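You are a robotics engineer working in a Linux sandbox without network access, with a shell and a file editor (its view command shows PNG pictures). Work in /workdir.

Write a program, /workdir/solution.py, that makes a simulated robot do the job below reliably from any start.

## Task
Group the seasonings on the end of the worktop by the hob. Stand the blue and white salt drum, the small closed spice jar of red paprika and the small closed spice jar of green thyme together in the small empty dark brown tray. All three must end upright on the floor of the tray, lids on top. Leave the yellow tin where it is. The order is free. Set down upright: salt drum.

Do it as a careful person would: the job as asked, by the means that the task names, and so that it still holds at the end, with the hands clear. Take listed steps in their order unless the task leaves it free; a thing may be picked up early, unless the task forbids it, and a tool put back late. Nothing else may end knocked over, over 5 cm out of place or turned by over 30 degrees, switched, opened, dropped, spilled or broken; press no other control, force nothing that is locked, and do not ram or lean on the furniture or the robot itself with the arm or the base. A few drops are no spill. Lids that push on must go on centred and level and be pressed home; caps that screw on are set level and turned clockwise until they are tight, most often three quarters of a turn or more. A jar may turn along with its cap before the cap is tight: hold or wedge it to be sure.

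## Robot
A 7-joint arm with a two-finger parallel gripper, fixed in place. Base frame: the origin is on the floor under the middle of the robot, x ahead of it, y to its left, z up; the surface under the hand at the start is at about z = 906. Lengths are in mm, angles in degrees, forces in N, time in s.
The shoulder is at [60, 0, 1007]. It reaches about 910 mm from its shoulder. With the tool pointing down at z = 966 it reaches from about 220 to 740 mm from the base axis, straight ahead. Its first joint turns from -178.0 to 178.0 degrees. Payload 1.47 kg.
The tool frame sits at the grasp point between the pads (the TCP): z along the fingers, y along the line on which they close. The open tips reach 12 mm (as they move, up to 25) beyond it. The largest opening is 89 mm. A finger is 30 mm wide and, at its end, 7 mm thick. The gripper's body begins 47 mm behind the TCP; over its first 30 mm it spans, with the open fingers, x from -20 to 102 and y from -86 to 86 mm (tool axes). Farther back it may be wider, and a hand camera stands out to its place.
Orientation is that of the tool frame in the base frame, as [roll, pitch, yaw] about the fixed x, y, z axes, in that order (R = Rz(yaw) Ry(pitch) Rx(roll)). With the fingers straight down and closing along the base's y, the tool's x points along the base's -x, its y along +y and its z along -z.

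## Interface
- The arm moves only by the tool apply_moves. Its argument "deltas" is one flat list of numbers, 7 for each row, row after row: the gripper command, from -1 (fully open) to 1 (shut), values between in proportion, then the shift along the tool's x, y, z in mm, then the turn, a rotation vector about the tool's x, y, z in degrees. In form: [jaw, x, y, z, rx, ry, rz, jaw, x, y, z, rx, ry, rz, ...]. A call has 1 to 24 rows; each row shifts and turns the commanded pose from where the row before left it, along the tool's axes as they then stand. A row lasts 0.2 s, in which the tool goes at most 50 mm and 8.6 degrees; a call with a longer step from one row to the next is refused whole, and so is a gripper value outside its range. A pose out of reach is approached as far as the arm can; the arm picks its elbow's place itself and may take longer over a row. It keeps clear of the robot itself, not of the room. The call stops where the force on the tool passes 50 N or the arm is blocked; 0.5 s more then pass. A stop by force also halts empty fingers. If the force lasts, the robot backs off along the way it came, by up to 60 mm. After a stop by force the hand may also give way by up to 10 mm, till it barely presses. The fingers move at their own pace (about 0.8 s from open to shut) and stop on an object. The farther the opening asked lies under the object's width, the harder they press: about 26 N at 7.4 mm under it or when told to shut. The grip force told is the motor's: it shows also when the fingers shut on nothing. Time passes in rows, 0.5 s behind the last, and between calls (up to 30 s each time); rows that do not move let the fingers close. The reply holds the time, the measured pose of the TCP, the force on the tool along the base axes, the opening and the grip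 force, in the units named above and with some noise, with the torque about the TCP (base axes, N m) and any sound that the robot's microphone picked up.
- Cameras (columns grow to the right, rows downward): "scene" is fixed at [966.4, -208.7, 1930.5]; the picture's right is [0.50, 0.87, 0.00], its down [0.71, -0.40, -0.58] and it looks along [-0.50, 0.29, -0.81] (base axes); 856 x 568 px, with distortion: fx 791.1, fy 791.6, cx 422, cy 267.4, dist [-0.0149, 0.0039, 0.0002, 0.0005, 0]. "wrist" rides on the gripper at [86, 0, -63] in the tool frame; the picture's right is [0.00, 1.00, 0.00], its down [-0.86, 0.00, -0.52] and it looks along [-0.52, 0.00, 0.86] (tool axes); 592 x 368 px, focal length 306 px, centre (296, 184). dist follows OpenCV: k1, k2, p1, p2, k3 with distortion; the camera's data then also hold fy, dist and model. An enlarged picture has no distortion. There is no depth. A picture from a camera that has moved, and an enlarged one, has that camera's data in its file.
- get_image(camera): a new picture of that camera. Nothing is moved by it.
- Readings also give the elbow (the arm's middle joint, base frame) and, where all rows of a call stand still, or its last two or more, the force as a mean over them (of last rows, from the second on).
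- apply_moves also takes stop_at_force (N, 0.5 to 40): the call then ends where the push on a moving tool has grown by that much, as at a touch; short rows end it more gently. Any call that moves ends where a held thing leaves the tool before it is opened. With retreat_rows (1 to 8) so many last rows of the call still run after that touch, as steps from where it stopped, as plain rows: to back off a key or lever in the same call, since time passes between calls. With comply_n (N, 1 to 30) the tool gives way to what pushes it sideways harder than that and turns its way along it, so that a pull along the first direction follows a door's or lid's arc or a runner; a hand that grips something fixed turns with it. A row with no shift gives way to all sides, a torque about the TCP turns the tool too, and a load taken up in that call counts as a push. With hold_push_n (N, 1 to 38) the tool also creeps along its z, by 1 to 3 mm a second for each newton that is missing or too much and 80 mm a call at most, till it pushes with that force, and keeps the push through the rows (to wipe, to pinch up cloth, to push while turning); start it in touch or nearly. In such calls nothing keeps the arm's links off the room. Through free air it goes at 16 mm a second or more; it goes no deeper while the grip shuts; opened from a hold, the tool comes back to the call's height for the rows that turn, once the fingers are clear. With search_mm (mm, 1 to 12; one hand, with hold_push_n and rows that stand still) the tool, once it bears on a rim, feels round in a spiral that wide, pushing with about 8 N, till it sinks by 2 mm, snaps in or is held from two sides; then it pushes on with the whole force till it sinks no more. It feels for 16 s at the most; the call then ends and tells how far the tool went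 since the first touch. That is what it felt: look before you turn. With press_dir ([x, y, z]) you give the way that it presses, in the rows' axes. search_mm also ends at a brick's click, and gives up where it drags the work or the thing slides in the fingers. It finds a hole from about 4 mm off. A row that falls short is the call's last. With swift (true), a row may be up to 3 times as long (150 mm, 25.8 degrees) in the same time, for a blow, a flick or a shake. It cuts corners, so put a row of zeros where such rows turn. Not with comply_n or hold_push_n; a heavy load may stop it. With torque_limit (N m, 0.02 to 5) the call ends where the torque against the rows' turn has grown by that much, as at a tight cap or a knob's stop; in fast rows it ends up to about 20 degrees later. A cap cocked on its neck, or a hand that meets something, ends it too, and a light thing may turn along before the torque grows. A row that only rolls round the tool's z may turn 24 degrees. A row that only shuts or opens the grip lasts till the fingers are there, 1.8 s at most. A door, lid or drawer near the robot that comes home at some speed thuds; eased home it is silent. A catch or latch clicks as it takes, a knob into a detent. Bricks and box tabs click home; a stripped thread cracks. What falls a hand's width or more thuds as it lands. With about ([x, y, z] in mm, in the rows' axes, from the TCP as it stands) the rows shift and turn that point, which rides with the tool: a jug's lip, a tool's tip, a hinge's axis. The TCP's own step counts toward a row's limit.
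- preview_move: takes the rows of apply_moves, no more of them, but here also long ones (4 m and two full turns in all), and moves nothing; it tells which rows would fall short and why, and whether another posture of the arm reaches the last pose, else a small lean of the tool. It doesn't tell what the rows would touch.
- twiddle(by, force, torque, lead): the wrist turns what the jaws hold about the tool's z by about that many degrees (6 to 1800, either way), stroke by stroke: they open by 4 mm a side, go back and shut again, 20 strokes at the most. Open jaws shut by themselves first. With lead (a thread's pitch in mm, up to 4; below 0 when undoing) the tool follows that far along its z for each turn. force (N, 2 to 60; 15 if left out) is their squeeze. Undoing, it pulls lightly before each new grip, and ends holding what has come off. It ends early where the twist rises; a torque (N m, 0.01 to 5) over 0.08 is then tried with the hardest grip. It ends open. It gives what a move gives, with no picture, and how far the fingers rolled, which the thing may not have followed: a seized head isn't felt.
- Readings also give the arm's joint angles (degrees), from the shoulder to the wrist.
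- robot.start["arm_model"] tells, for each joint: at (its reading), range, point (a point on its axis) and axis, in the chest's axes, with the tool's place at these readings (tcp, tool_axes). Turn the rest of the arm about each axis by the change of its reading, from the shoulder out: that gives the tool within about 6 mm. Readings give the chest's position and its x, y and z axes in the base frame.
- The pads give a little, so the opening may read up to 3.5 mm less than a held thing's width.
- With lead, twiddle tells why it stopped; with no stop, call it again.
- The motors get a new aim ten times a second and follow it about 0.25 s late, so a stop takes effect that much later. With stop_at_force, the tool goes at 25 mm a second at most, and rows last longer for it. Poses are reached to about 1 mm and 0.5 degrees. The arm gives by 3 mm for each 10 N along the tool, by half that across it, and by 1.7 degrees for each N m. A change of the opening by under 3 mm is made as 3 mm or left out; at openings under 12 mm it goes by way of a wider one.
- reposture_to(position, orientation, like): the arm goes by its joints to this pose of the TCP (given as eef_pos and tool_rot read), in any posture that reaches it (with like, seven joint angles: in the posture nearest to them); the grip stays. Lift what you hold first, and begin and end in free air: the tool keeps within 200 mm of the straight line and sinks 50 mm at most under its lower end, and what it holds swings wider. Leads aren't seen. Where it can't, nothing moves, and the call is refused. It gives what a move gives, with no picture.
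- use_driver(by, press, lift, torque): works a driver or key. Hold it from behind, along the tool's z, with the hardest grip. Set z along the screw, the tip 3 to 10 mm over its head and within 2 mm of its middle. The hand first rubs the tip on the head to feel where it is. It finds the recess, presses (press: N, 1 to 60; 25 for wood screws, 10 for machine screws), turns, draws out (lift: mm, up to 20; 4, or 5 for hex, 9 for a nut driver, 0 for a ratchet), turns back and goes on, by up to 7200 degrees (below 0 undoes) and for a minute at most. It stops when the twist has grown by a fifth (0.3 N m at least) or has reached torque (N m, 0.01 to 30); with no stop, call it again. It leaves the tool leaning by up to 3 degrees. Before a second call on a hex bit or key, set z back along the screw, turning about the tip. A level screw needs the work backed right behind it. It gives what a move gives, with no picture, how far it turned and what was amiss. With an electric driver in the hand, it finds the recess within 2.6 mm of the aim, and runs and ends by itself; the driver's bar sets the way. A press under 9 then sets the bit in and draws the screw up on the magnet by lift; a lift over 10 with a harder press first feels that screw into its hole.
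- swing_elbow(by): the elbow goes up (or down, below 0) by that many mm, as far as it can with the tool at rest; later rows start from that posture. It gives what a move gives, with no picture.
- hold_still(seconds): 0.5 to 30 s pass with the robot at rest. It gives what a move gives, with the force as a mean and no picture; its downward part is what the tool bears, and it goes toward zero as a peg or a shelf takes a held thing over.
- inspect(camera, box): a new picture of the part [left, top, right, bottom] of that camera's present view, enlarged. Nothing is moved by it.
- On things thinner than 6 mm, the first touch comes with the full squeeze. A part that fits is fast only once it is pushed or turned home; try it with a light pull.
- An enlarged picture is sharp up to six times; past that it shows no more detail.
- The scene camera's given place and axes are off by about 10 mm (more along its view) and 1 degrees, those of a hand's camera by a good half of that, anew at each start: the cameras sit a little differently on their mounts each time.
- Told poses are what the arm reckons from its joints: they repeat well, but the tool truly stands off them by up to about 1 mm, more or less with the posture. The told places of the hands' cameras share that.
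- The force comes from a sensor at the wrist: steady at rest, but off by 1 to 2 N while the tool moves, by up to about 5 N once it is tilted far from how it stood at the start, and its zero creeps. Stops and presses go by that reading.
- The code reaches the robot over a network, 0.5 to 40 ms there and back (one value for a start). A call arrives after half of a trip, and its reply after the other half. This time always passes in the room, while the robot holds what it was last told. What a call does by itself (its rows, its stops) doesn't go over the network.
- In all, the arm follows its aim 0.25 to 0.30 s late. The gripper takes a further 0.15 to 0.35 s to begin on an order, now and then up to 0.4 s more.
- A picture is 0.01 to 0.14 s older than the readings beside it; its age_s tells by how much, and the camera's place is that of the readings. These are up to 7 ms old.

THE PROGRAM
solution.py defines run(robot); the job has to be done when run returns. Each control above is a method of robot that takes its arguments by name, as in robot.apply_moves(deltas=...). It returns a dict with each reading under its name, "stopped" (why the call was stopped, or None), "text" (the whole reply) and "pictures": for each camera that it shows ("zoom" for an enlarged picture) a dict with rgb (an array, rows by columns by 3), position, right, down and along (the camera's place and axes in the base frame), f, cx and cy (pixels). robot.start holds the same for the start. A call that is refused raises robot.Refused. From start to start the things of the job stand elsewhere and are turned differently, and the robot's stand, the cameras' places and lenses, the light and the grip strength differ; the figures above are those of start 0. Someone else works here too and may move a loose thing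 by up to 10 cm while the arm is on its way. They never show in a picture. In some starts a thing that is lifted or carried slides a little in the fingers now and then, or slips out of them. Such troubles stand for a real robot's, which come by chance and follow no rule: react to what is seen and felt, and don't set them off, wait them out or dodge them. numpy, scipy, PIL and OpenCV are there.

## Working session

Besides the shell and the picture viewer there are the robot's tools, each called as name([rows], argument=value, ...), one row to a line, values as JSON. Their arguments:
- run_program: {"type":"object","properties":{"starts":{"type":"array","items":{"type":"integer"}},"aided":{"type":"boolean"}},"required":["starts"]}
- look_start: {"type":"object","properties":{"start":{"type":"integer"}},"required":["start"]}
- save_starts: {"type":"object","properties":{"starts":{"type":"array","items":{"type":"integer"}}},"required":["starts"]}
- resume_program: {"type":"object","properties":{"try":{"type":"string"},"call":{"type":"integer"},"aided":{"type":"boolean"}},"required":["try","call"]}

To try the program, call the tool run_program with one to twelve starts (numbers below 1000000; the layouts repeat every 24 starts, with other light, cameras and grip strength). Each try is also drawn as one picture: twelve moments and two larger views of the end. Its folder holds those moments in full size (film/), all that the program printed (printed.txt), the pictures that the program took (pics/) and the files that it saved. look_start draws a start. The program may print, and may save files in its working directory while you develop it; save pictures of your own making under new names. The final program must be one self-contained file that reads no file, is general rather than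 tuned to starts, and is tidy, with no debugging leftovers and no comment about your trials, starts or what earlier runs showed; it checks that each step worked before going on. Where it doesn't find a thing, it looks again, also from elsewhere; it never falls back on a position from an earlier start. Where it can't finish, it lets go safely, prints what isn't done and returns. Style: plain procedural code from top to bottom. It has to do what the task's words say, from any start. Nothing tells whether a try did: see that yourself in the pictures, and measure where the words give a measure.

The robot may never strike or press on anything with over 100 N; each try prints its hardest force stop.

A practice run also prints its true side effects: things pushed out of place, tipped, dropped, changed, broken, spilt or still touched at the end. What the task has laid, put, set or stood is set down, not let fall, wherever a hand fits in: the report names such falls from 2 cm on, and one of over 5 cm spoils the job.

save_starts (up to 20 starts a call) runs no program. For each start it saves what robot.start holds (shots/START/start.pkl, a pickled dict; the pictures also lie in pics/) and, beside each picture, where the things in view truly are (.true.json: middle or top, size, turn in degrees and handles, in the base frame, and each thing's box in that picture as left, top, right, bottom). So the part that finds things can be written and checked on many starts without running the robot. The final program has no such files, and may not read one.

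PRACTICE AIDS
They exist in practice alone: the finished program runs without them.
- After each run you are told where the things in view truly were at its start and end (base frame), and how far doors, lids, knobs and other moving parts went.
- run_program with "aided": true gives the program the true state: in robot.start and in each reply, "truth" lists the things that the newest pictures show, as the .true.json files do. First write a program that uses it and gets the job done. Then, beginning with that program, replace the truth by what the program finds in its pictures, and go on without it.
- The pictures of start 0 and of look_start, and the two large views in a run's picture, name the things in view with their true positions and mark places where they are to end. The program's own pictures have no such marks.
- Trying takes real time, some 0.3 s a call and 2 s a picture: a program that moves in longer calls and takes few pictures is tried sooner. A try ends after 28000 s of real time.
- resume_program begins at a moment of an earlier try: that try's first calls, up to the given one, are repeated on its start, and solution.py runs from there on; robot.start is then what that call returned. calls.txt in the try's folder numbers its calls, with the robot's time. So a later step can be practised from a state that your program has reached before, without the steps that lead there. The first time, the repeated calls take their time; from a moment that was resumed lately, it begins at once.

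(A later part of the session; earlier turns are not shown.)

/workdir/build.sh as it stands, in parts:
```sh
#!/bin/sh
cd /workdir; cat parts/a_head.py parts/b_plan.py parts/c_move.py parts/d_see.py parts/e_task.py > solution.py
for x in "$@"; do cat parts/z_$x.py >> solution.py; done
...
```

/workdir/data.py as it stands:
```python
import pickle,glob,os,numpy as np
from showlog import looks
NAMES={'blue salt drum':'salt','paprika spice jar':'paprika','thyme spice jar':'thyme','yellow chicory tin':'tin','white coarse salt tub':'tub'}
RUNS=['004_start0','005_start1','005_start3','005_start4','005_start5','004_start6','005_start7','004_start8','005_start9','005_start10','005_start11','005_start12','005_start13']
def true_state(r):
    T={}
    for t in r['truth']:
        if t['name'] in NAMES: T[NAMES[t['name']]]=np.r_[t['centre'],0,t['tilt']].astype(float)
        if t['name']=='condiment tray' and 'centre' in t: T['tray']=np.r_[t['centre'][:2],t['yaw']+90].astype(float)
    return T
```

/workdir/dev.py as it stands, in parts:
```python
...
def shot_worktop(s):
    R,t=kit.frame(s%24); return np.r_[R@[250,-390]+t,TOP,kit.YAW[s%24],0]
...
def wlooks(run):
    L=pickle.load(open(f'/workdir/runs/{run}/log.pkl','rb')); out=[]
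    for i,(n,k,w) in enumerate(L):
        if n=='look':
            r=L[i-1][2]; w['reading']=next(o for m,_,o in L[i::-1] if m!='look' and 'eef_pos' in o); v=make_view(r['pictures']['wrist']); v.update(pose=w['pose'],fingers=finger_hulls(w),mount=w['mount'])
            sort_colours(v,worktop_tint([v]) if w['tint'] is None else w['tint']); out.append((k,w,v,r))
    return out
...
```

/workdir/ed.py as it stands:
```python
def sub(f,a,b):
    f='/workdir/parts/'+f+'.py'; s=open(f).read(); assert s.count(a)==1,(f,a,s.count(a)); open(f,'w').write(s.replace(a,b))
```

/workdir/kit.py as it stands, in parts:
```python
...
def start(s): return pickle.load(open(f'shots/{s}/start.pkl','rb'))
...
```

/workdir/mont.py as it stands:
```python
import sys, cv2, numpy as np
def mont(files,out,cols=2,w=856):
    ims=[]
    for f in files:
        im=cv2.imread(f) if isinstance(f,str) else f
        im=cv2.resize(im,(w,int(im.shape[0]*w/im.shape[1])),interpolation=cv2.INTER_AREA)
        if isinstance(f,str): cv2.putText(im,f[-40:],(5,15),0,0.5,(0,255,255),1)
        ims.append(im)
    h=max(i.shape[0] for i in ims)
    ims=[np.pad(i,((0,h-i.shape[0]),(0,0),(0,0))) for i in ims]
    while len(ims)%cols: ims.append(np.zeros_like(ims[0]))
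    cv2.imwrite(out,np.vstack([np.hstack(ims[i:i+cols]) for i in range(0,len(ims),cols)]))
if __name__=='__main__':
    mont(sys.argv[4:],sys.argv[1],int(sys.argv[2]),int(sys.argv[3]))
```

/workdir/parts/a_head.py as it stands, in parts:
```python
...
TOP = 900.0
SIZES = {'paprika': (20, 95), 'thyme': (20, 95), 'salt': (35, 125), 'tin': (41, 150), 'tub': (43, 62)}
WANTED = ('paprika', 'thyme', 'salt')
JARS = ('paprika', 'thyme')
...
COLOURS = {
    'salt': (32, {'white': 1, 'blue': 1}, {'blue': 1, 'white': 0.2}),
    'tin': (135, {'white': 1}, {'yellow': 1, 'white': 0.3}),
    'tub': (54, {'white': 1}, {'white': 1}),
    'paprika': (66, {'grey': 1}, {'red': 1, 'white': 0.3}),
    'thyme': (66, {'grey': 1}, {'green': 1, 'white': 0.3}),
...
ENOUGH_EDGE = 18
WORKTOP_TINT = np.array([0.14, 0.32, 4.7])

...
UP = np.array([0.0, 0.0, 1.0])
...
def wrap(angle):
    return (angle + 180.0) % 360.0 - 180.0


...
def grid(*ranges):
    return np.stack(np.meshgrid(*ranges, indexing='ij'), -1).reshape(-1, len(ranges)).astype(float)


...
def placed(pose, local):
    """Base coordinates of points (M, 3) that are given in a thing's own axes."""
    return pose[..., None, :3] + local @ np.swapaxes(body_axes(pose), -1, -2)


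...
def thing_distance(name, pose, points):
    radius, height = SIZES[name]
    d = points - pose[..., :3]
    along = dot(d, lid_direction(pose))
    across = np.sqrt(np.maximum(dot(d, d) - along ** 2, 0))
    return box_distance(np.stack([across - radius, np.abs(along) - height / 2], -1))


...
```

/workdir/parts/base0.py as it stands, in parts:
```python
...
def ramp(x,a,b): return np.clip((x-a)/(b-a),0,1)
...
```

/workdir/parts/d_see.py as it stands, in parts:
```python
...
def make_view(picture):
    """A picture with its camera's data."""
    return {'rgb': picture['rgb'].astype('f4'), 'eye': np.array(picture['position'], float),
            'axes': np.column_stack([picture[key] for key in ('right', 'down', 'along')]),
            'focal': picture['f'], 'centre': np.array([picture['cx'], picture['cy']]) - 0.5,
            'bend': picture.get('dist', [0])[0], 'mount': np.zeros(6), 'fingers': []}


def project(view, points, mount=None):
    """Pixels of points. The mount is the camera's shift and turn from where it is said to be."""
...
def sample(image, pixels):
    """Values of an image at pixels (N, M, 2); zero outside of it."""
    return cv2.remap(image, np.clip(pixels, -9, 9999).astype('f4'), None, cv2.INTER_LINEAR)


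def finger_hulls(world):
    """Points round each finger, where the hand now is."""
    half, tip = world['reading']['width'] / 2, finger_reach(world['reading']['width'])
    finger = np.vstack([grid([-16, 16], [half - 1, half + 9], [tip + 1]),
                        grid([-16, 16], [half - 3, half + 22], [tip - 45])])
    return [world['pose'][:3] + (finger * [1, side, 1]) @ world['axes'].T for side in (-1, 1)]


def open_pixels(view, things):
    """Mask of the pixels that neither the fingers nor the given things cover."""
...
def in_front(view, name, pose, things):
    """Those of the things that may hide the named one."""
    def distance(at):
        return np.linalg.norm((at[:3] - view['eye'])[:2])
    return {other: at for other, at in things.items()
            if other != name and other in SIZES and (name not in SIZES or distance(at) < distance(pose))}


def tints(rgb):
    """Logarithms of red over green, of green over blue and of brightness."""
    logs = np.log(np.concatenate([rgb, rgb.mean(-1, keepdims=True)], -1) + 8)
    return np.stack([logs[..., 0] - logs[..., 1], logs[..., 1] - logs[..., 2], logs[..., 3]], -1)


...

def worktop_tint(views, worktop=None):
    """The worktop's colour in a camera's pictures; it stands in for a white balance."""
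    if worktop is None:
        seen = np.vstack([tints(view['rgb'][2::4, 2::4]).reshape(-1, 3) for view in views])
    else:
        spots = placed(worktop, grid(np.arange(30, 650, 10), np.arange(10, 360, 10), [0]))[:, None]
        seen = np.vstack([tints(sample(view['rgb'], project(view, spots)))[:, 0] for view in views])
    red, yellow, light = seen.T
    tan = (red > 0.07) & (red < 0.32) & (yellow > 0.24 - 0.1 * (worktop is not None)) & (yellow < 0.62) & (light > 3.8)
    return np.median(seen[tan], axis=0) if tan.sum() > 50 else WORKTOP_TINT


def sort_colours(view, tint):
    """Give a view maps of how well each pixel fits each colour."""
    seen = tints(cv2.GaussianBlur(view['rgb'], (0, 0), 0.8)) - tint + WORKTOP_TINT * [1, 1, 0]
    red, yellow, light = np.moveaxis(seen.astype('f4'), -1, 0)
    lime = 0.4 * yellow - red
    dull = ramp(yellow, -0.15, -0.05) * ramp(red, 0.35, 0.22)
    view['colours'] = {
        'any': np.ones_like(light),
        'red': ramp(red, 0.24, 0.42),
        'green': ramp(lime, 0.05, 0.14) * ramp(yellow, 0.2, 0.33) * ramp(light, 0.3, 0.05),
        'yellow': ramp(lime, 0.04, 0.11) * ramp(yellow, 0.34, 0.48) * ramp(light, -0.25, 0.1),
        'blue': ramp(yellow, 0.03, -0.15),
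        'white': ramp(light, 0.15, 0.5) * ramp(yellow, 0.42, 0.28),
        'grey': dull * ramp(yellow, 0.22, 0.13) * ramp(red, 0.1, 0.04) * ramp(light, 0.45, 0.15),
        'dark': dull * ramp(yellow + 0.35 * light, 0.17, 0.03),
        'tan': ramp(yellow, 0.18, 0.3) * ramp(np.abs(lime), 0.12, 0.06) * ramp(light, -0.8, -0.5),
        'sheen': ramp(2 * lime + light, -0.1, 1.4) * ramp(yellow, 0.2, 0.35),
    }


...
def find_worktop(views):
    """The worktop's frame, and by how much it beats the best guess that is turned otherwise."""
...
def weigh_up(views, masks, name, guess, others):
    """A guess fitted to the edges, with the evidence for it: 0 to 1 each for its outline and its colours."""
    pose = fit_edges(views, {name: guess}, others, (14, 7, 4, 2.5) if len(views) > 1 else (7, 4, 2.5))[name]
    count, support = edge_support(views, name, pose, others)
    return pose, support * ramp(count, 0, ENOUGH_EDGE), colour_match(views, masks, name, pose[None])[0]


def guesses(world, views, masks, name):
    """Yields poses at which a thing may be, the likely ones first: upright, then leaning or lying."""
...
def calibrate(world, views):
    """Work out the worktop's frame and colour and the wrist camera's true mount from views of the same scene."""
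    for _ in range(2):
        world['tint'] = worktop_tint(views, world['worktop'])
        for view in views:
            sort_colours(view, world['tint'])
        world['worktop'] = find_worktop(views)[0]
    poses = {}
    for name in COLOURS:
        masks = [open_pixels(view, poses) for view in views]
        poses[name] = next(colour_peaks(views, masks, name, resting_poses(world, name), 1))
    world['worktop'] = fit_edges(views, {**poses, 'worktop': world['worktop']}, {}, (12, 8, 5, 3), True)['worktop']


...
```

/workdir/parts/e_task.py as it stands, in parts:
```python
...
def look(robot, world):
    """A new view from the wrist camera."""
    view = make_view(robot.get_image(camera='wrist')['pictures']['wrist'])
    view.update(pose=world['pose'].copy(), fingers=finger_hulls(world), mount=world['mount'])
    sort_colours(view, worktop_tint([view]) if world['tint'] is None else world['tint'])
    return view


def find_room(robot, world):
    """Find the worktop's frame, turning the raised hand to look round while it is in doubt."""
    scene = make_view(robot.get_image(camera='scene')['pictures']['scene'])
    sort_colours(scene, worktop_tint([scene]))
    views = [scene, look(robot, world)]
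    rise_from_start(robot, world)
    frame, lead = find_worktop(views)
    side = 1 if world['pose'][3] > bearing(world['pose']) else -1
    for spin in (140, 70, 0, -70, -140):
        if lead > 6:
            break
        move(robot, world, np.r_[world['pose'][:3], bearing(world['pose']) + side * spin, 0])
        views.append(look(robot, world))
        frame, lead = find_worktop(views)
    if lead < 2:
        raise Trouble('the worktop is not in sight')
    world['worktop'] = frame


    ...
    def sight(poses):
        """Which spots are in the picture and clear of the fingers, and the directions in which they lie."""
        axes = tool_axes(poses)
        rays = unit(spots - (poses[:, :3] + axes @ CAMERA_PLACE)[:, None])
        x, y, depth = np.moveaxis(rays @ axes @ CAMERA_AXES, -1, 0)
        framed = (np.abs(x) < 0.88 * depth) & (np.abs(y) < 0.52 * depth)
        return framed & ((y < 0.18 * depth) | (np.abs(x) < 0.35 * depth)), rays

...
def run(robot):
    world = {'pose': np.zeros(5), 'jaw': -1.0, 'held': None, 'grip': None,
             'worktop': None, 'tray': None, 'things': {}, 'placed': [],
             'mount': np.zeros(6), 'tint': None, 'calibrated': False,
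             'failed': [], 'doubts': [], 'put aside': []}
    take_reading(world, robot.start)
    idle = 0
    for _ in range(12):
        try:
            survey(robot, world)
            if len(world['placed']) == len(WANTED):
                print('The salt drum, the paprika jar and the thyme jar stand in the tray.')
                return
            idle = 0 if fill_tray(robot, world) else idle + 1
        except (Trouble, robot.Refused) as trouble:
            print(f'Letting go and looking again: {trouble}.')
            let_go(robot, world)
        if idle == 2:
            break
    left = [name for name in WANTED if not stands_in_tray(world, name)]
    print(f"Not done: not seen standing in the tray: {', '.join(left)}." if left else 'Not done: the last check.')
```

```bash
cd /workdir && cat > sv.py <<'EOF'
from dev import *
import glob,copy
def surveys(pat='*'):
    for p in sorted(glob.glob(f'/workdir/tmp/surv/{pat}.pkl')):
        groups,last=pickle.load(open(p,'rb'))
        if groups: yield os.path.basename(p)[:-4],groups,last
def true_poses(T):
    P={}
    for n,t in T.items():
        P[n]=np.r_[t[:2],TOP,t[2],0] if n=='tray' else t.copy()
    return P
def prep(v,mount=None):
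    v=dict(v); v['rgb']=v['rgb'].astype('f4')
    if mount is not None: v['mount']=mount
    return v
EOF
cat > t43.py <<'EOF'
from sv import *
rows=[]
for run,groups,last in surveys():
    g=groups[0][:4]; P=true_poses(g[-1][3]); V=[prep(x[2],last['mount']) for x in g]
    things={n:p for n,p in P.items() if n in SIZES}
    def col(points,name=None,hide=True):
        out=[]
        for v in V:
            m=open_pixels(v,in_front(v,name,P.get(name),things) if hide else {})
            px=project(v,points)[:,None]
            ok=sample(m,px)[:,0]>0.99
            if ok.any(): out.append(tints(sample(cv2.GaussianBlur(v['rgb'],(0,0),.8),px))[:,0][ok])
        return np.vstack(out) if out else np.full((1,3),np.nan)
    W=last['worktop']
    top=np.median(col(placed(W,grid(np.arange(30,650,10),np.arange(10,360,10),[0]))),0)
    hob=np.median(col(placed(W,grid(np.arange(40,530,10),np.arange(375,600,10),[5]))),0)
    cap=np.median(np.vstack([col(placed(P[n],grid([-8,0,8],[-8,0,8],[47.5])),n) for n in JARS]),0)
    lid=np.median(np.vstack([col(placed(P[n],grid([-18,0,18],[-18,0,18],[SIZES[n][1]/2])),n) for n in ('salt','tin')]),0)
    tray=np.median(col(placed(P['tray'],grid(np.arange(-50,51,10),np.arange(-30,31,10),[4]))),0)
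    fin=[]
    for v in V:
        m=np.zeros(v['rgb'].shape[:2],'u1')
        for h in v['fingers']: cv2.fillConvexPoly(m,cv2.convexHull(project(v,h).astype('i4')),1)
        m=cv2.erode(m,np.ones((25,25)))>0
        fin.append(tints(v['rgb'][m]))
    fin=np.median(np.vstack(fin),0)
    rows.append([top,hob,cap,lid,tray,fin,last['tint']])
    print(run[4:].ljust(9),*[str(np.round(x,2)).ljust(19) for x in rows[-1]])
R=np.array(rows); N='top hob cap lid tray fin tint'.split()
for j in (0,1,3,5,6):
    print('ref',N[j],*[f"{N[i]} {np.nanmean(R[:,i]-R[:,j],0).round(2)} sd {np.nanstd(R[:,i]-R[:,j],0).round(3)}" for i in (0,2,4)])
np.save('tmp/cols.npy',R)
EOF
python t43.py
```

```text
start0    [0.15 0.35 4.77]    [0.03 0.13 3.76]    [0.01 0.11 4.32]    [0.02 0.12 5.5 ]    [0.13 0.2  4.08]    [0.02 0.08 4.22]    [0.15 0.36 4.77]   
start3    [0.14 0.31 4.66]    [0.03 0.1  3.77]    [0.01 0.07 4.16]    [0.02 0.1  5.44]    [0.15 0.21 3.82]    [0.02 0.07 4.24]    [0.14 0.32 4.67]   
start49   [0.11 0.27 4.83]    [-0.01  0.05  3.94] [-0.02  0.04  4.28] [0.   0.   5.57]    [0.11 0.13 4.21]    [-0.    0.04  4.37] [0.12 0.29 4.81]   
start52   [0.13 0.33 4.82]    [0.02 0.13 3.79]    [0.02 0.12 4.2 ]    [0.   0.1  5.54]    [0.1  0.19 4.2 ]    [0.02 0.1  4.27]    [0.14 0.35 4.8 ]   
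start53   [0.17 0.32 4.71]    [0.06 0.1  3.77]    [0.04 0.07 4.28]    [0.04 0.09 5.5 ]    [0.1  0.11 4.32]    [0.05 0.06 4.28]    [0.17 0.32 4.73]   
start60   [0.16 0.35 4.67]    [0.04 0.13 3.58]    [0.02 0.1  4.01]    [0.03 0.12 5.45]    [0.09 0.15 4.23]    [0.03 0.09 4.04]    [0.16 0.35 4.68]   
start62   [0.14 0.28 4.69]    [0.03 0.06 3.7 ]    [0.01 0.05 4.17]    [0.02 0.06 5.46]    [0.11 0.13 4.13]    [0.02 0.04 4.07]    [0.15 0.3  4.69]   
start54   [0.15 0.27 4.59]    [0.03 0.06 3.59]    [0.02 0.04 3.99]    [0.03 0.08 5.24]    [0.15 0.16 3.73]    [0.03 0.04 3.92]    [0.15 0.29 4.6 ]   
start103  [0.13 0.33 4.49]    [0.01 0.14 3.52]    [0.01 0.11 3.96]    [0.01 0.14 5.28]    [0.14 0.23 3.71]    [0.02 0.12 3.9 ]    [0.13 0.35 4.48]   
start105  [0.17 0.38 4.66]    [0.05 0.15 3.56]    [0.04 0.13 4.  ]    [0.04 0.14 5.37]    [0.08 0.14 4.42]    [0.04 0.12 3.98]    [0.16 0.37 4.66]   
start106  [0.18 0.31 4.65]    [0.06 0.09 3.73]    [0.05 0.06 4.2 ]    [0.04 0.08 5.46]    [0.16 0.14 3.96]    [0.05 0.05 4.25]    [0.18 0.32 4.69]   
start107  [0.11 0.25 4.76]    [-0.01  0.02  3.84] [-0.03 -0.    4.45] [-0.01  0.02  5.53] [0.08 0.1  4.12]    [-0.02 -0.01  4.33] [0.12 0.28 4.75]   
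start108  [0.14 0.29 4.76]    [0.02 0.07 3.63]    [0.01 0.05 4.16]    [0.02 0.05 5.48]    [0.1  0.14 4.15]    [0.01 0.05 4.14]    [0.14 0.31 4.76]   
start109  [0.15 0.33 4.81]    [0.04 0.12 3.7 ]    [0.02 0.09 4.29]    [0.01 0.09 5.51]    [0.11 0.15 4.34]    [0.02 0.07 4.04]    [0.16 0.34 4.8 ]   
start110  [0.2  0.37 4.7 ]    [0.09 0.15 3.73]    [0.08 0.13 4.11]    [0.06 0.13 5.46]    [0.18 0.22 4.06]    [0.08 0.12 4.24]    [0.19 0.36 4.73]   
start111  [0.14 0.33 4.71]    [0.03 0.12 3.71]    [0.01 0.09 4.22]    [0.02 0.12 5.41]    [0.07 0.13 4.38]    [0.02 0.09 4.11]    [0.15 0.34 4.71]   
start112  [0.05 0.3  4.86]    [-0.07  0.08  3.88] [-0.08  0.05  4.29] [-0.07  0.06  5.5 ] [0.03 0.15 4.12]    [-0.08  0.04  4.42] [0.1  0.41 4.72]   
start120  [0.15 0.34 4.52]    [0.04 0.12 3.52]    [0.02 0.1  4.13]    [0.01 0.11 5.31]    [0.12 0.2  3.87]    [0.03 0.08 4.  ]    [0.16 0.35 4.53]   
start121  [0.17 0.32 4.55]    [0.06 0.11 3.55]    [0.03 0.09 3.99]    [0.05 0.12 5.37]    [0.16 0.18 3.89]    [0.05 0.07 3.96]    [0.16 0.32 4.57]   
start122  [0.16 0.31 4.84]    [0.05 0.09 3.82]    [0.03 0.07 4.35]    [0.02 0.07 5.51]    [0.12 0.13 4.36]    [0.04 0.06 4.35]    [0.16 0.32 4.86]   
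start123  [0.19 0.35 4.57]    [0.07 0.15 3.51]    [0.05 0.13 4.14]    [0.06 0.15 5.32]    [0.21 0.26 3.77]    [0.06 0.12 4.05]    [0.18 0.35 4.62]   
start124  [0.15 0.34 4.78]    [0.03 0.13 3.74]    [0.03 0.12 4.17]    [0.02 0.11 5.5 ]    [0.11 0.17 4.24]    [0.03 0.09 4.24]    [0.15 0.35 4.78]   
start125  [0.13 0.36 4.84]    [0.01 0.13 3.8 ]    [-0.    0.1   4.47] [-0.    0.02  5.57] [0.06 0.13 4.57]    [0.01 0.1  4.23]    [0.14 0.36 4.85]   
start127  [0.13 0.3  4.58]    [0.01 0.08 3.61]    [0.   0.06 3.99]    [0.01 0.09 5.33]    [0.15 0.19 3.76]    [0.   0.06 4.05]    [0.14 0.32 4.58]   
start128  [0.17 0.24 4.92]    [0.06 0.02 3.91]    [ 0.03 -0.01  4.5 ] [ 0.   -0.    5.57] [0.09 0.04 4.54]    [0.06 0.   4.37]    [0.18 0.26 4.92]   
start129  [0.12 0.31 4.88]    [-0.    0.07  3.94] [-0.01  0.05  4.32] [0.   0.   5.57]    [0.05 0.12 4.48]    [0.   0.05 4.45]    [0.13 0.33 4.88]   
start134  [0.16 0.31 4.68]    [0.04 0.09 3.75]    [0.03 0.07 4.12]    [0.03 0.08 5.44]    [0.15 0.16 4.04]    [0.03 0.03 4.16]    [0.16 0.31 4.69]   
start136  [0.1  0.4  4.63]    [-0.02  0.21  3.59] [-0.02  0.19  4.07] [-0.01  0.21  5.3 ] [0.06 0.25 4.03]    [-0.02  0.18  3.89] [0.11 0.43 4.6 ]   
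start144  [0.14 0.34 4.9 ]    [0.01 0.11 3.99]    [0.01 0.09 4.42]    [0.   0.   5.57]    [0.15 0.21 4.13]    [0.   0.05 4.52]    [0.14 0.35 4.9 ]   
start145  [0.14 0.29 4.55]    [0.02 0.08 3.52]    [0.   0.06 3.94]    [0.01 0.09 5.32]    [0.12 0.16 3.84]    [0.03 0.07 3.98]    [0.14 0.3  4.55]   
start149  [0.19 0.36 4.5 ]    [0.07 0.13 3.5 ]    [0.06 0.11 4.06]    [0.06 0.13 5.3 ]    [0.14 0.17 4.09]    [0.04 0.08 3.88]    [0.19 0.35 4.51]   
start152  [0.15 0.4  4.58]    [0.04 0.19 3.57]    [0.01 0.15 4.05]    [0.02 0.18 5.4 ]    [0.07 0.2  4.08]    [0.04 0.16 3.92]    [0.15 0.4  4.6 ]   
start154  [0.14 0.34 4.84]    [0.03 0.13 3.78]    [0.02 0.11 4.26]    [-0.    0.05  5.54] [0.11 0.17 4.34]    [0.03 0.1  4.25]    [0.14 0.35 4.84]   
start155  [0.13 0.3  4.52]    [0.02 0.1  3.48]    [-0.    0.07  4.04] [0.01 0.09 5.33]    [0.14 0.2  3.67]    [0.   0.06 3.89]    [0.14 0.33 4.52]   
start130  [0.12 0.29 4.7 ]    [0.   0.08 3.76]    [-0.01  0.06  4.23] [0.   0.07 5.49]    [0.06 0.11 4.3 ]    [0.   0.04 4.19]    [0.13 0.32 4.7 ]   
start131  [0.18 0.35 4.85]    [0.07 0.15 4.05]    [0.04 0.12 4.55]    [0.   0.   5.57]    [0.15 0.22 4.21]    [0.06 0.1  4.45]    [0.17 0.34 4.86]   
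start132  [0.15 0.35 4.92]    [0.04 0.13 3.92]    [0.02 0.1  4.37]    [0.   0.02 5.57]    [0.13 0.19 4.23]    [0.03 0.09 4.37]    [0.15 0.35 4.91]   
start133  [0.33 0.45 4.65]    [0.23 0.24 3.9 ]    [0.21 0.2  4.21]    [0.12 0.19 5.44]    [0.29 0.28 4.16]    [0.2  0.17 4.35]    [0.27 0.32 4.84]   
start135  [0.19 0.34 4.71]    [0.09 0.13 3.67]    [0.07 0.1  4.18]    [0.07 0.13 5.42]    [0.11 0.12 4.45]    [0.1  0.13 3.96]    [0.19 0.34 4.72]   
start137  [0.14 0.31 4.61]    [0.01 0.08 3.62]    [0.   0.06 4.13]    [0.01 0.09 5.39]    [0.07 0.11 4.2 ]    [0.   0.04 4.02]    [0.14 0.32 4.61]   
start146  [0.15 0.35 4.78]    [0.04 0.13 3.76]    [0.02 0.11 4.23]    [0.02 0.11 5.46]    [0.12 0.18 4.24]    [0.04 0.11 4.11]    [0.15 0.35 4.79]   
start147  [0.16 0.33 4.77]    [0.06 0.12 3.93]    [0.04 0.11 4.29]    [0.02 0.12 5.52]    [0.16 0.21 4.05]    [0.05 0.09 4.39]    [0.16 0.33 4.78]   
start148  [0.18 0.31 4.72]    [0.07 0.11 3.75]    [0.07 0.1  4.08]    [0.06 0.11 5.5 ]    [0.14 0.14 4.23]    [0.07 0.08 4.21]    [0.18 0.31 4.73]   
start150  [0.08 0.24 4.6 ]    [-0.03  0.03  3.59] [-0.04  0.02  4.03] [-0.03  0.06  5.23] [0.06 0.09 3.92]    [-0.04  0.02  4.04] [0.1  0.29 4.56]   
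start151  [0.13 0.28 4.94]    [0.02 0.08 3.98]    [0.01 0.05 4.36]    [0.   0.   5.57]    [0.14 0.15 4.25]    [0.02 0.06 4.41]    [0.14 0.29 4.93]   
start153  [0.13 0.32 4.85]    [0.02 0.1  3.84]    [0.   0.07 4.21]    [0.   0.05 5.55]    [0.05 0.09 4.53]    [0.02 0.07 4.3 ]    [0.14 0.33 4.84]   
ref top top [0. 0. 0.] sd [0. 0. 0.] cap [-0.13 -0.24 -0.52] sd [0.007 0.013 0.085] tray [-0.03 -0.16 -0.58] sd [0.03  0.037 0.167]
ref hob top [0.11 0.21 0.99] sd [0.006 0.011 0.074] cap [-0.01 -0.02  0.47] sd [0.007 0.008 0.084] tray [0.08 0.05 0.41] sd [0.031 0.033 0.197]
ref lid top [ 0.13  0.24 -0.73] sd [0.017 0.04  0.054] cap [ 0.    0.   -1.25] sd [0.019 0.036 0.089] tray [ 0.1   0.08 -1.31] sd [0.033 0.048 0.176]
ref fin top [0.12 0.25 0.55] sd [0.01  0.018 0.102] cap [-0.01  0.01  0.03] sd [0.01  0.013 0.107] tray [ 0.09  0.09 -0.03] sd [0.033 0.036 0.218]
ref tint top [-0.   -0.01 -0.  ] sd [0.013 0.028 0.038] cap [-0.13 -0.25 -0.52] sd [0.015 0.029 0.084] tray [-0.03 -0.17 -0.58] sd [0.032 0.043 0.166]
```

save_starts(starts=[2400,2401,2402,2403,2404,2405,2406,2407,2408,2409,2410,2411,2412,2413,2414,2415,2416,2417,2424,2425])

```text
shots/2400: start.pkl, pics/000_scene.true.json, pics/000_wrist.true.json
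shots/2401: start.pkl, pics/000_scene.true.json, pics/000_wrist.true.json
shots/2402: start.pkl, pics/000_scene.true.json, pics/000_wrist.true.json
shots/2403: start.pkl, pics/000_scene.true.json, pics/000_wrist.true.json
shots/2404: start.pkl, pics/000_scene.true.json, pics/000_wrist.true.json
shots/2405: start.pkl, pics/000_scene.true.json, pics/000_wrist.true.json
shots/2406: start.pkl, pics/000_scene.true.json, pics/000_wrist.true.json
shots/2407: start.pkl, pics/000_scene.true.json, pics/000_wrist.true.json
shots/2408: start.pkl, pics/000_scene.true.json, pics/000_wrist.true.json
shots/2409: start.pkl, pics/000_scene.true.json, pics/000_wrist.true.json
shots/2410: start.pkl, pics/000_scene.true.json, pics/000_wrist.true.json
shots/2411: start.pkl, pics/000_scene.true.json, pics/000_wrist.true.json
shots/2412: start.pkl, pics/000_scene.true.json, pics/000_wrist.true.json
shots/2413: start.pkl, pics/000_scene.true.json, pics/000_wrist.true.json
shots/2414: start.pkl, pics/000_scene.true.json, pics/000_wrist.true.json
shots/2415: start.pkl, pics/000_scene.true.json, pics/000_wrist.true.json
shots/2416: start.pkl, pics/000_scene.true.json, pics/000_wrist.true.json
shots/2417: start.pkl, pics/000_scene.true.json, pics/000_wrist.true.json
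shots/2424: start.pkl, pics/000_scene.true.json, pics/000_wrist.true.json
shots/2425: start.pkl, pics/000_scene.true.json, pics/000_wrist.true.json
```

save_starts(starts=[2426,2427,2428,2429,2430,2431,2432,2433,2434,2435,2436,2437,2438,2439,2440,2441,2448,2449,2450,2451])

```text
shots/2426: start.pkl, pics/000_scene.true.json, pics/000_wrist.true.json
shots/2427: start.pkl, pics/000_scene.true.json, pics/000_wrist.true.json
shots/2428: start.pkl, pics/000_scene.true.json, pics/000_wrist.true.json
shots/2429: start.pkl, pics/000_scene.true.json, pics/000_wrist.true.json
shots/2430: start.pkl, pics/000_scene.true.json, pics/000_wrist.true.json
shots/2431: start.pkl, pics/000_scene.true.json, pics/000_wrist.true.json
shots/2432: start.pkl, pics/000_scene.true.json, pics/000_wrist.true.json
shots/2433: start.pkl, pics/000_scene.true.json, pics/000_wrist.true.json
shots/2434: start.pkl, pics/000_scene.true.json, pics/000_wrist.true.json
shots/2435: start.pkl, pics/000_scene.true.json, pics/000_wrist.true.json
shots/2436: start.pkl, pics/000_scene.true.json, pics/000_wrist.true.json
shots/2437: start.pkl, pics/000_scene.true.json, pics/000_wrist.true.json
shots/2438: start.pkl, pics/000_scene.true.json, pics/000_wrist.true.json
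shots/2439: start.pkl, pics/000_scene.true.json, pics/000_wrist.true.json
shots/2440: start.pkl, pics/000_scene.true.json, pics/000_wrist.true.json
shots/2441: start.pkl, pics/000_scene.true.json, pics/000_wrist.true.json
shots/2448: start.pkl, pics/000_scene.true.json, pics/000_wrist.true.json
shots/2449: start.pkl, pics/000_scene.true.json, pics/000_wrist.true.json
shots/2450: start.pkl, pics/000_scene.true.json, pics/000_wrist.true.json
shots/2451: start.pkl, pics/000_scene.true.json, pics/000_wrist.true.json
```

save_starts(starts=[2452,2453,2454,2455,2456,2457,2458,2459,2460,2461,2462,2463,2464,2465,2472,2473,2474,2475,2476,2477])

```text
shots/2452: start.pkl, pics/000_scene.true.json, pics/000_wrist.true.json
shots/2453: start.pkl, pics/000_scene.true.json, pics/000_wrist.true.json
shots/2454: start.pkl, pics/000_scene.true.json, pics/000_wrist.true.json
shots/2455: start.pkl, pics/000_scene.true.json, pics/000_wrist.true.json
shots/2456: start.pkl, pics/000_scene.true.json, pics/000_wrist.true.json
shots/2457: start.pkl, pics/000_scene.true.json, pics/000_wrist.true.json
shots/2458: start.pkl, pics/000_scene.true.json, pics/000_wrist.true.json
shots/2459: start.pkl, pics/000_scene.true.json, pics/000_wrist.true.json
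shots/2460: start.pkl, pics/000_scene.true.json, pics/000_wrist.true.json
shots/2461: start.pkl, pics/000_scene.true.json, pics/000_wrist.true.json
shots/2462: start.pkl, pics/000_scene.true.json, pics/000_wrist.true.json
shots/2463: start.pkl, pics/000_scene.true.json, pics/000_wrist.true.json
shots/2464: start.pkl, pics/000_scene.true.json, pics/000_wrist.true.json
shots/2465: start.pkl, pics/000_scene.true.json, pics/000_wrist.true.json
shots/2472: start.pkl, pics/000_scene.true.json, pics/000_wrist.true.json
shots/2473: start.pkl, pics/000_scene.true.json, pics/000_wrist.true.json
shots/2474: start.pkl, pics/000_scene.true.json, pics/000_wrist.true.json
shots/2475: start.pkl, pics/000_scene.true.json, pics/000_wrist.true.json
shots/2476: start.pkl, pics/000_scene.true.json, pics/000_wrist.true.json
shots/2477: start.pkl, pics/000_scene.true.json, pics/000_wrist.true.json
```

```bash
cd /workdir && ls shots | wc -l && du -sh shots && cat mont.py kit.py | head -60
```

```text
96
288M	shots
import sys, cv2, numpy as np
def mont(files,out,cols=2,w=856):
    ims=[]
    for f in files:
        im=cv2.imread(f) if isinstance(f,str) else f
        im=cv2.resize(im,(w,int(im.shape[0]*w/im.shape[1])),interpolation=cv2.INTER_AREA)
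        if isinstance(f,str): cv2.putText(im,f[-40:],(5,15),0,0.5,(0,255,255),1)
        ims.append(im)
    h=max(i.shape[0] for i in ims)
    ims=[np.pad(i,((0,h-i.shape[0]),(0,0),(0,0))) for i in ims]
    while len(ims)%cols: ims.append(np.zeros_like(ims[0]))
    cv2.imwrite(out,np.vstack([np.hstack(ims[i:i+cols]) for i in range(0,len(ims),cols)]))
if __name__=='__main__':
    mont(sys.argv[4:],sys.argv[1],int(sys.argv[2]),int(sys.argv[3]))
import pickle, json, glob, numpy as np
def truth(s):
    T={}
    for c in('scene','wrist'):
        for t in json.load(open(f'shots/{s}/pics/000_{c}.true.json'))['things']:
            if 'centre' in t: T[t['name']]=t
    return T
YAW={0:45,1:90,2:45,3:45,4:0,5:45,6:-90,7:90,8:45,9:45,10:45,11:45,12:45,13:45,14:45,15:45,16:45,17:45}
KN={1:(-15,355),9:(276,297)}
def R2(a):
    a=np.radians(a); return np.array([[np.cos(a),-np.sin(a)],[np.sin(a),np.cos(a)]])
def frame(s):
    # base = R k + t
    T=truth(s); R=R2(YAW[s])
    if 'front right ring knob' in T: t=np.array(T['front right ring knob']['centre'][:2])-R@[355,15]
    elif s==6: t=np.array([0,-375])-R@[475,-600]
    else: t=np.array(KN[s])-R@[355,15]
    return R,t
def start(s): return pickle.load(open(f'shots/{s}/start.pkl','rb'))
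if __name__=='__main__':
  for s in YAW:
    R,t=frame(s); T=truth(s); d=start(s)
    k=lambda p: np.round(R.T@(np.array(p[:2])-t)).astype(int).tolist()
    print(s,'robot',k([0,0]),'hand',k(d['eef_pos']),'cam',k(d['pictures']['scene']['position']),{n[:5]:k(x['centre']) for n,x in T.items() if any(w in n for w in('drum','spice','condim','chic','tub'))}, (T['condiment tray']['yaw']-YAW[s])%180 if 'condiment tray' in T else None)
```

```bash
cd /workdir && cat > t44.py <<'EOF'
from dev import *
import glob
rows=[]
for s in sorted(int(x) for x in os.listdir('shots')):
    d=kit.start(s); W=shot_worktop(s)
    v=make_view(d['pictures']['scene'])
    spots=placed(W,grid(np.arange(30,650,10),np.arange(10,360,10),[0]))[:,None]
    c=sample(v['rgb'],project(v,spots))[:,0]; top=np.median(tints(c[c.sum(1)>0]),0)
    w=make_view(d['pictures']['wrist'])
    ax=Rotation.from_euler('xyz',d['tool_rot'],degrees=True).as_matrix()
    H=finger_hulls({'pose':np.array(d['eef_pos']),'axes':ax,'reading':d})
    m=np.zeros(w['rgb'].shape[:2],'u1')
    for h in H: cv2.fillConvexPoly(m,cv2.convexHull(project(w,h).astype('i4')),1)
    m=cv2.erode(m,np.ones((25,25)))>0
    fin=np.median(tints(w['rgb'][m]),0)
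    g=w['rgb'].mean(2); noise=1.48*np.median(np.abs(g-cv2.GaussianBlur(g,(0,0),1.5))[m])
    gx=np.hypot(cv2.Sobel(g,-1,1,0),cv2.Sobel(g,-1,0,1)); gb=cv2.GaussianBlur(g,(0,0),1.5); gx2=np.hypot(cv2.Sobel(gb,-1,1,0),cv2.Sobel(gb,-1,0,1))
    sharp=np.percentile(gx,99.5)/np.percentile(gx2,99.5)
    rows.append([s,*top,*fin,noise,sharp,(w['rgb'].min(2)>250).mean()])
R=np.array(rows); np.save('tmp/casts.npy',R)
print(np.percentile(R[:,1:],[0,5,50,95,100],axis=0).round(2))
z=np.abs(R[:,1:]-np.median(R[:,1:],0))/(1.48*np.median(np.abs(R[:,1:]-np.median(R[:,1:],0)),0)+1e-3)
for r,zz in zip(R,z):
    if zz[:-1].max()>2.8: print(r.round(2),zz.round(0))
EOF
python t44.py
```

```text
[[ 0.05  0.17  4.07 -0.04  0.01  3.71  0.96  1.63  0.  ]
 [ 0.08  0.23  4.23 -0.02  0.03  3.88  1.09  1.72  0.  ]
 [ 0.14  0.3   4.5   0.03  0.07  4.25  1.72  2.15  0.  ]
 [ 0.19  0.35  4.7   0.08  0.13  4.58  2.78  2.53  0.02]
 [ 0.37  0.44  4.92  0.1   0.2   4.74  3.29  2.77  0.04]]
[1.   0.1  0.29 4.57 0.03 0.08 3.78 1.33 2.15 0.  ] [1. 0. 1. 0. 0. 3. 1. 0. 1.]
[25.    0.16  0.32  4.07  0.08  0.16  4.05  1.38  2.52  0.02] [0. 1. 3. 2. 3. 1. 1. 1. 4.]
[35.    0.15  0.34  4.23  0.03  0.13  3.71  1.    2.48  0.  ] [0. 1. 2. 0. 2. 3. 1. 1. 1.]
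[2408.      0.37    0.44    4.54    0.05    0.09    4.45    1.3     2.      0.  ] [7. 3. 0. 1. 1. 1. 1. 0. 0.]
[2410.      0.18    0.32    4.23    0.09    0.2     4.24    1.97    2.04    0.  ] [1. 1. 2. 2. 4. 0. 0. 0. 1.]
[2425.      0.1     0.29    4.25   -0.02    0.06    3.75    1.13    2.19    0.  ] [1. 0. 2. 2. 0. 3. 1. 0. 0.]
[2440.      0.24    0.36    4.52    0.1     0.14    4.16    1.83    2.22    0.  ] [3. 1. 0. 2. 2. 1. 0. 0. 0.]
[2449.      0.13    0.29    4.57    0.03    0.07    3.76    1.53    2.19    0.  ] [0. 0. 1. 0. 0. 3. 0. 0. 1.]
[2453.      0.15    0.27    4.47    0.05    0.06    4.74    3.29    2.11    0.02] [0. 1. 0. 1. 0. 3. 2. 0. 4.]
[2460.      0.06    0.17    4.92   -0.      0.04    4.58    0.96    1.94    0.01] [2. 3. 3. 1. 1. 2. 1. 1. 2.]
```

```bash
cd /workdir && cat > t45.py <<'EOF'
from sv import *
def cast(views,lo,hi):
    seen=np.vstack([tints(cv2.resize(v['rgb'],None,fx=.25,fy=.25,interpolation=cv2.INTER_AREA)).reshape(-1,3) for v in views])
    seen=seen[(seen[:,2]<5.4)&(seen[:,2]>3.4)]
    warm=seen[:,0]+seen[:,1]; a,b=np.percentile(warm,[lo,hi])
    return np.median(seen[(warm>=a)&(warm<=b)],0)
R=np.load('tmp/casts.npy'); C=np.load('tmp/cols.npy')
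S=[kit.start(int(r[0])) for r in R]
SV=list(surveys())
for lo,hi in ((2,10),(5,20),(10,30)):
    e=np.array([r[1:4]-cast([make_view(d['pictures']['scene'])],lo,hi) for r,d in zip(R,S)])
    print(lo,hi,'scene',e.mean(0).round(3),e.std(0).round(3),e.min(0).round(2),e.max(0).round(2))
    e=np.array([r[4:7]+[.12,.25,.55]-cast([make_view(d['pictures']['wrist'])],lo,hi) for r,d in zip(R,S)])
    print(lo,hi,'wrist0',e.mean(0).round(3),e.std(0).round(3),e.min(0).round(2),e.max(0).round(2))
    e=np.array([c[0]-cast([prep(x[2]) for x in g[0][:4]],lo,hi) for c,(_,g,_) in zip(C,SV)])
    print(lo,hi,'survey',e.mean(0).round(3),e.std(0).round(3),e.min(0).round(2),e.max(0).round(2))
EOF
python t45.py
```

```text
2 10 scene [0.133 0.263 0.092] [0.015 0.031 0.369] [ 0.08  0.14 -1.3 ] [0.17 0.34 0.53]
2 10 wrist0 [0.144 0.284 0.406] [0.011 0.024 0.232] [ 0.12  0.25 -0.29] [0.18 0.39 0.81]
2 10 survey [0.144 0.281 0.328] [0.009 0.017 0.093] [0.13 0.25 0.08] [0.18 0.34 0.64]
5 20 scene [0.121 0.24  0.134] [0.014 0.03  0.351] [ 0.07  0.1  -1.28] [0.15 0.31 0.56]
5 20 wrist0 [0.131 0.255 0.523] [0.01  0.022 0.246] [ 0.1   0.2  -0.06] [0.17 0.35 0.96]
5 20 survey [0.135 0.255 0.43 ] [0.008 0.013 0.095] [0.12 0.23 0.17] [0.16 0.3  0.63]
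10 30 scene [0.11  0.211 0.099] [0.013 0.032 0.375] [ 0.07  0.06 -1.25] [0.14 0.27 0.73]
10 30 wrist0 [0.12  0.227 0.522] [0.011 0.025 0.336] [ 0.08  0.14 -0.23] [0.16 0.32 1.09]
10 30 survey [0.125 0.227 0.479] [0.007 0.012 0.111] [0.11 0.2  0.16] [0.14 0.26 0.67]
```

```bash
cd /workdir && cp -r parts parts_v5 && cat ed.py && cat > /tmp/e1.py <<'EOF'
from ed import sub
import re
s=open('parts/d_see.py').read()
a=s.index('def worktop_tint'); b=s.index('def sort_colours')
s=s[:a]+'''def worktop_colour(views, worktop=None):
    """The worktop's colour in a camera's pictures: the tan that is warmer than the greyest things in sight."""
    def well_lit(pixels):
        return pixels[(pixels.mean(1) > 0.3 * np.median(pixels)) & (pixels.mean(1) < 235)]

    seen = well_lit(np.vstack([cv2.blur(view['rgb'], (3, 3))[2::4, 2::4].reshape(-1, 3) for view in views]))
    by_warmth = np.argsort(tints(seen)[:, :2].sum(1))
    grey = np.median(tints(seen)[by_warmth[len(seen) // 20:len(seen) // 5]], axis=0)
    if worktop is not None:
        spots = placed(worktop, grid(np.arange(30, 650, 10), np.arange(10, 360, 10), [0]))[:, None]
        seen = np.vstack([sample(view['rgb'], project(view, spots))[:, 0] for view in views])
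    red, yellow, _ = (tints(seen) - grey).T
    tan = (red > 0.05) & (red < 0.3) & (yellow > (0.17 if worktop is None else 0.07)) & (yellow < 0.55)
    return np.median(seen[tan], axis=0) if tan.sum() > 50 else WORKTOP_COLOUR


'''+s[b:]
open('parts/d_see.py','w').write(s)
sub('d_see','''def sort_colours(view, tint):
    """Give a view maps of how well each pixel fits each colour."""
    seen = tints(cv2.GaussianBlur(view['rgb'], (0, 0), 0.8)) - tint + WORKTOP_TINT * [1, 1, 0]
    red, yellow, light = np.moveaxis(seen.astype('f4'), -1, 0)
''','''def sort_colours(view, worktop):
    """Give a view maps of how well each pixel fits each colour; the worktop's colour sets the white balance."""
    seen = tints(cv2.GaussianBlur(view['rgb'], (0, 0), 0.8) * WORKTOP_COLOUR / worktop) - tints(WORKTOP_COLOUR) * UP
    red, yellow, light = np.moveaxis(seen.astype('f4'), -1, 0)
''')
sub('d_see',"'blue': ramp(yellow, 0.03, -0.15),","'blue': ramp(yellow, 0.03, -0.15) * ramp(view['rgb'].min(-1), 235, 215),")
sub('d_see',"world['tint'] = worktop_tint(views, world['worktop'])","world['tan'] = worktop_colour(views, world['worktop'])")
sub('d_see',"sort_colours(view, world['tint'])","sort_colours(view, world['tan'])")
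sub('a_head',"WORKTOP_TINT = np.array([0.14, 0.32, 4.7])","WORKTOP_COLOUR = np.array([124.0, 106.7, 75.3])")
sub('e_task',"sort_colours(view, worktop_tint([view]) if world['tint'] is None else world['tint'])","sort_colours(view, worktop_colour([view]) if world['tan'] is None else world['tan'])")
sub('e_task',"sort_colours(scene, worktop_tint([scene]))","sort_colours(scene, worktop_colour([scene]))")
sub('e_task',"'tint': None","'tan': None")
EOF
PYTHONPATH=. python /tmp/e1.py && python - <<'EOF'
import re
s=open('/workdir/dev.py').read()
s=s.replace("sort_colours(v,worktop_tint([v]) if w['tint'] is None else w['tint']); out","old_tan(w); sort_colours(v,worktop_colour([v]) if w['tan'] is None else w['tan']); out")
s+='''
def old_tan(w):
    if 'tan' not in w:
        t=w['tint']
        if t is None: w['tan']=None
        else:
            c=np.exp([t[0],0,-t[1]]); w['tan']=c*np.exp(t[2])/c.mean()-8
'''
open('/workdir/dev.py','w').write(s)
EOF
cat > t46.py <<'EOF'
from sv import *
print(tints(WORKTOP_COLOUR))
R=np.load('tmp/casts.npy'); C=np.load('tmp/cols.npy')
S=[kit.start(int(r[0])) for r in R]
SV=list(surveys())
def show(n,e): e=np.array(e); print(n,e.mean(0).round(3),e.std(0).round(3),e.min(0).round(2),e.max(0).round(2))
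show('scene',[tints(worktop_colour([make_view(d['pictures']['scene'])]))-r[1:4] for r,d in zip(R,S)])
show('wrist0',[tints(worktop_colour([make_view(d['pictures']['wrist'])]))-(r[4:7]+[.12,.25,.55]) for r,d in zip(R,S)])
show('survey',[tints(worktop_colour([prep(x[2]) for x in g[0][:4]],l['worktop']))-c[0] for c,(_,g,l) in zip(C,SV)])
show('old',[c[6]-c[0] for c in C])
EOF
python t46.py
```

```text
def sub(f,a,b):
    f='/workdir/parts/'+f+'.py'; s=open(f).read(); assert s.count(a)==1,(f,a,s.count(a)); open(f,'w').write(s.replace(a,b))
[0.1404819  0.31987147 4.70048037]
scene [ 0.012  0.03  -0.011] [0.018 0.038 0.039] [-0.02 -0.03 -0.15] [0.11 0.25 0.09]
wrist0 [ 0.013  0.031 -0.08 ] [0.02  0.043 0.157] [-0.03 -0.1  -0.4 ] [0.06 0.14 0.6 ]
survey [0.014 0.033 0.002] [0.006 0.01  0.007] [ 0.    0.02 -0.02] [0.03 0.06 0.02]
old [0.002 0.01  0.004] [0.013 0.028 0.038] [-0.06 -0.13 -0.14] [0.05 0.11 0.19]
```

```bash
cd /workdir && python - <<'EOF'
import numpy as np
c=np.exp([.152,0,-.342]); print(c*np.exp(4.7)/c.mean()-8)
EOF
sed -i 's/WORKTOP_COLOUR = np.array(\[124.0, 106.7, 75.3\])/WORKTOP_COLOUR = np.array([126.0, 106.7, 73.5])/' parts/a_head.py
cat > t47.py <<'EOF'
from sv import *
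R=np.load('tmp/casts.npy'); leads=[]
for r in R[int(sys.argv[1])::2]:
    s=int(r[0]); d=kit.start(s); W=shot_worktop(s)
    v=make_view(d['pictures']['scene']); w=make_view(d['pictures']['wrist'])
    ax=Rotation.from_euler('xyz',d['tool_rot'],degrees=True).as_matrix()
    w['fingers']=finger_hulls({'pose':np.array(d['eef_pos']),'axes':ax,'reading':d})
    for x in (v,w): sort_colours(x,worktop_colour([x]))
    f,lead=find_worktop([v,w]); e=np.linalg.norm(f[:2]-W[:2]); a=wrap(f[3]-W[3]); leads.append(lead)
    err=tints(worktop_colour([v]))-r[1:4]
    if lead<6 or e>45 or abs(a)>4 or abs(err[1])>.12: print(s,s%24,round(e),round(a),round(lead,1),err.round(2))
print(np.percentile(leads,[0,10,50,90]))
EOF
(python t47.py 0 > tmp/o0.txt & python t47.py 1 > tmp/o1.txt; wait); cat tmp/o0.txt tmp/o1.txt
```

```text
[125.58401504 106.74710341  73.5103989 ]
26 2 18 -2 4.1 [ 0.02  0.05 -0.03]
32 8 23 5 5.7 [ 0.05  0.09 -0.  ]
2460 12 38 -3 5.2 [ 0.11  0.25 -0.15]
2472 0 14 0 3.4 [ 0.02  0.03 -0.01]
[ 3.35373974  6.42405205 14.20624065 17.45373154]
7 7 11 0 4.8 [ 0.04  0.09 -0.12]
2449 1 13 0 0.5 [ 0.    0.01 -0.02]
2465 17 10 0 5.4 [ 0.03  0.06 -0.05]
[ 0.47308636  7.2342907  14.22495747 17.82056675]
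```

```bash
cd /workdir && cat > t48.py <<'EOF'
# evidence for true and for false finds
from sv import *
out=[]
for k,(run,groups,last) in enumerate(surveys()):
    if k%2!=int(sys.argv[1]): continue
    for g in (groups[0][:4],groups[-1][-4:]):
        P=true_poses(g[-1][3]); V=[prep(x[2],last['mount']) for x in g]
        if any(p[4]>5 for p in P.values()): continue
        tan=worktop_colour(V,last['worktop'])
        for v in V: sort_colours(v,tan)
        w={**last,'things':{},'tray':P['tray']}
        found={}
        for n in COLOURS:
            masks=[open_pixels(v,found) for v in V]
            t=weigh_up(V,masks,n,P[n],found)
            f=(0,0,0)
            if n in WANTED:
                others={**found,'tub2':P[n]}; SIZES['tub2']=SIZES[n]
                masks=[open_pixels(v,others) for v in V]
                F=[weigh_up(V,masks,n,gs,others) for gs in guesses(w,V,masks,n)]
                F=[x for x in F if np.linalg.norm((x[0]-P[n])[:2])>25]
                out+=[(run,n,'false',x[1],x[2],min([thing_distance(o,at,x[0][:3]) for o,at in found.items()]+[99]),x[0][4]) for x in F]
            out.append((run,n,'true',t[1],t[2],0,0))
            found[n]=P[n]
pickle.dump(out,open(f'tmp/ev{sys.argv[1]}.pkl','wb'))
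EOF
export OMP_NUM_THREADS=1 OPENBLAS_NUM_THREADS=1; time (python t48.py 0 & python t48.py 1; wait)
cat > t49.py <<'EOF'
import pickle,numpy as np
O=sum((pickle.load(open(f'tmp/ev{i}.pkl','rb')) for i in (0,1)),[])
for n in ('salt','tin','tub','paprika','thyme','tray'):
    T=np.array([o[3:5] for o in O if o[1]==n and o[2]=='true'])
    print(n,'true edges',np.percentile(T[:,0],[0,5,50]).round(2),'colours',np.percentile(T[:,1],[0,5,50]).round(2))
    F=[o for o in O if o[1]==n and o[2]=='false' and o[3]>0.35 and o[4]>0.25]
    for o in sorted(F,key=lambda o:-o[3]-o[4])[:10]: print('    ',o[0],np.round(o[3:],2))
EOF
python t49.py
```

```text
Traceback (most recent call last):
  File "/workdir/t48.py", line 15, in <module>
    t=weigh_up(V,masks,n,P[n],found)
                         ~^^^
KeyError: 'tub'

real	8m46.982s
user	9m55.355s
sys	0m14.503s
Traceback (most recent call last):
  File "/workdir/t49.py", line 2, in <module>
    O=sum((pickle.load(open(f'tmp/ev{i}.pkl','rb')) for i in (0,1)),[])
  File "/workdir/t49.py", line 2, in <genexpr>
    O=sum((pickle.load(open(f'tmp/ev{i}.pkl','rb')) for i in (0,1)),[])
                       ~~~~^^^^^^^^^^^^^^^^^^^^^^^
FileNotFoundError: [Errno 2] No such file or directory: 'tmp/ev1.pkl'
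```

```bash
cd /workdir && sed -i 's/for i in (0,1)/for i in (0,)/' t49.py && python t49.py
```

```text
salt true edges [0.84 0.88 0.95] colours [0.58 0.74 0.85]
     008_start62 [ 0.67  0.43 99.   74.32]
     011_start123 [  0.54   0.52  99.   115.3 ]
     010_start112 [ 0.6   0.43 99.   19.77]
     010_start108 [ 0.59  0.42 99.   19.56]
     011_start123 [ 0.48  0.52 99.   61.08]
     008_start49 [ 0.56  0.39 99.    0.  ]
     010_start110 [ 0.4   0.53 99.   73.8 ]
     008_start49 [ 0.49  0.43 99.   21.15]
     012_start154 [ 0.51  0.41 99.   61.54]
     010_start112 [ 0.53  0.39 99.    0.  ]
tin true edges [0.93 0.94 0.98] colours [0.55 0.62 0.69]
tub true edges [0.7  0.84 0.97] colours [0.44 0.57 0.78]
paprika true edges [0.78 0.82 0.93] colours [0.59 0.63 0.73]
     011_start123 [ 0.9   0.47 42.81 44.68]
     011_start134 [ 0.93  0.37 34.2   0.  ]
     012_start144 [ 0.96  0.33 36.17  0.  ]
     008_start49 [ 0.95  0.33 35.05  0.  ]
     012_start144 [ 0.83  0.45 32.79 24.03]
     010_start108 [ 0.91  0.34 37.22  0.  ]
     007_start0 [ 0.9   0.35 33.15  0.  ]
     008_start62 [ 0.73  0.51 51.27 63.98]
     010_start110 [ 0.71  0.5  79.64 62.53]
     011_start123 [ 0.7   0.5  59.45 31.93]
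thyme true edges [0.63 0.71 0.84] colours [0.55 0.59 0.7 ]
     008_start49 [  1.     0.33 -18.68   0.  ]
     013_start151 [  0.96   0.33 -18.93   0.  ]
     010_start110 [ 0.71  0.5  79.64 62.53]
     013_start130 [  0.87   0.33 -19.33   0.  ]
     011_start123 [ 0.7   0.5  59.45 31.93]
     013_start130 [ 0.66  0.49 99.   59.57]
     008_start49 [ 0.56  0.5  10.63 74.81]
     011_start121 [  0.61   0.42 -14.96  26.46]
     012_start154 [ 0.61  0.41 99.   67.34]
     010_start110 [  0.51   0.51 -11.69  84.58]
tray true edges [0.77 0.8  0.93] colours [0.8  0.84 0.93]
```

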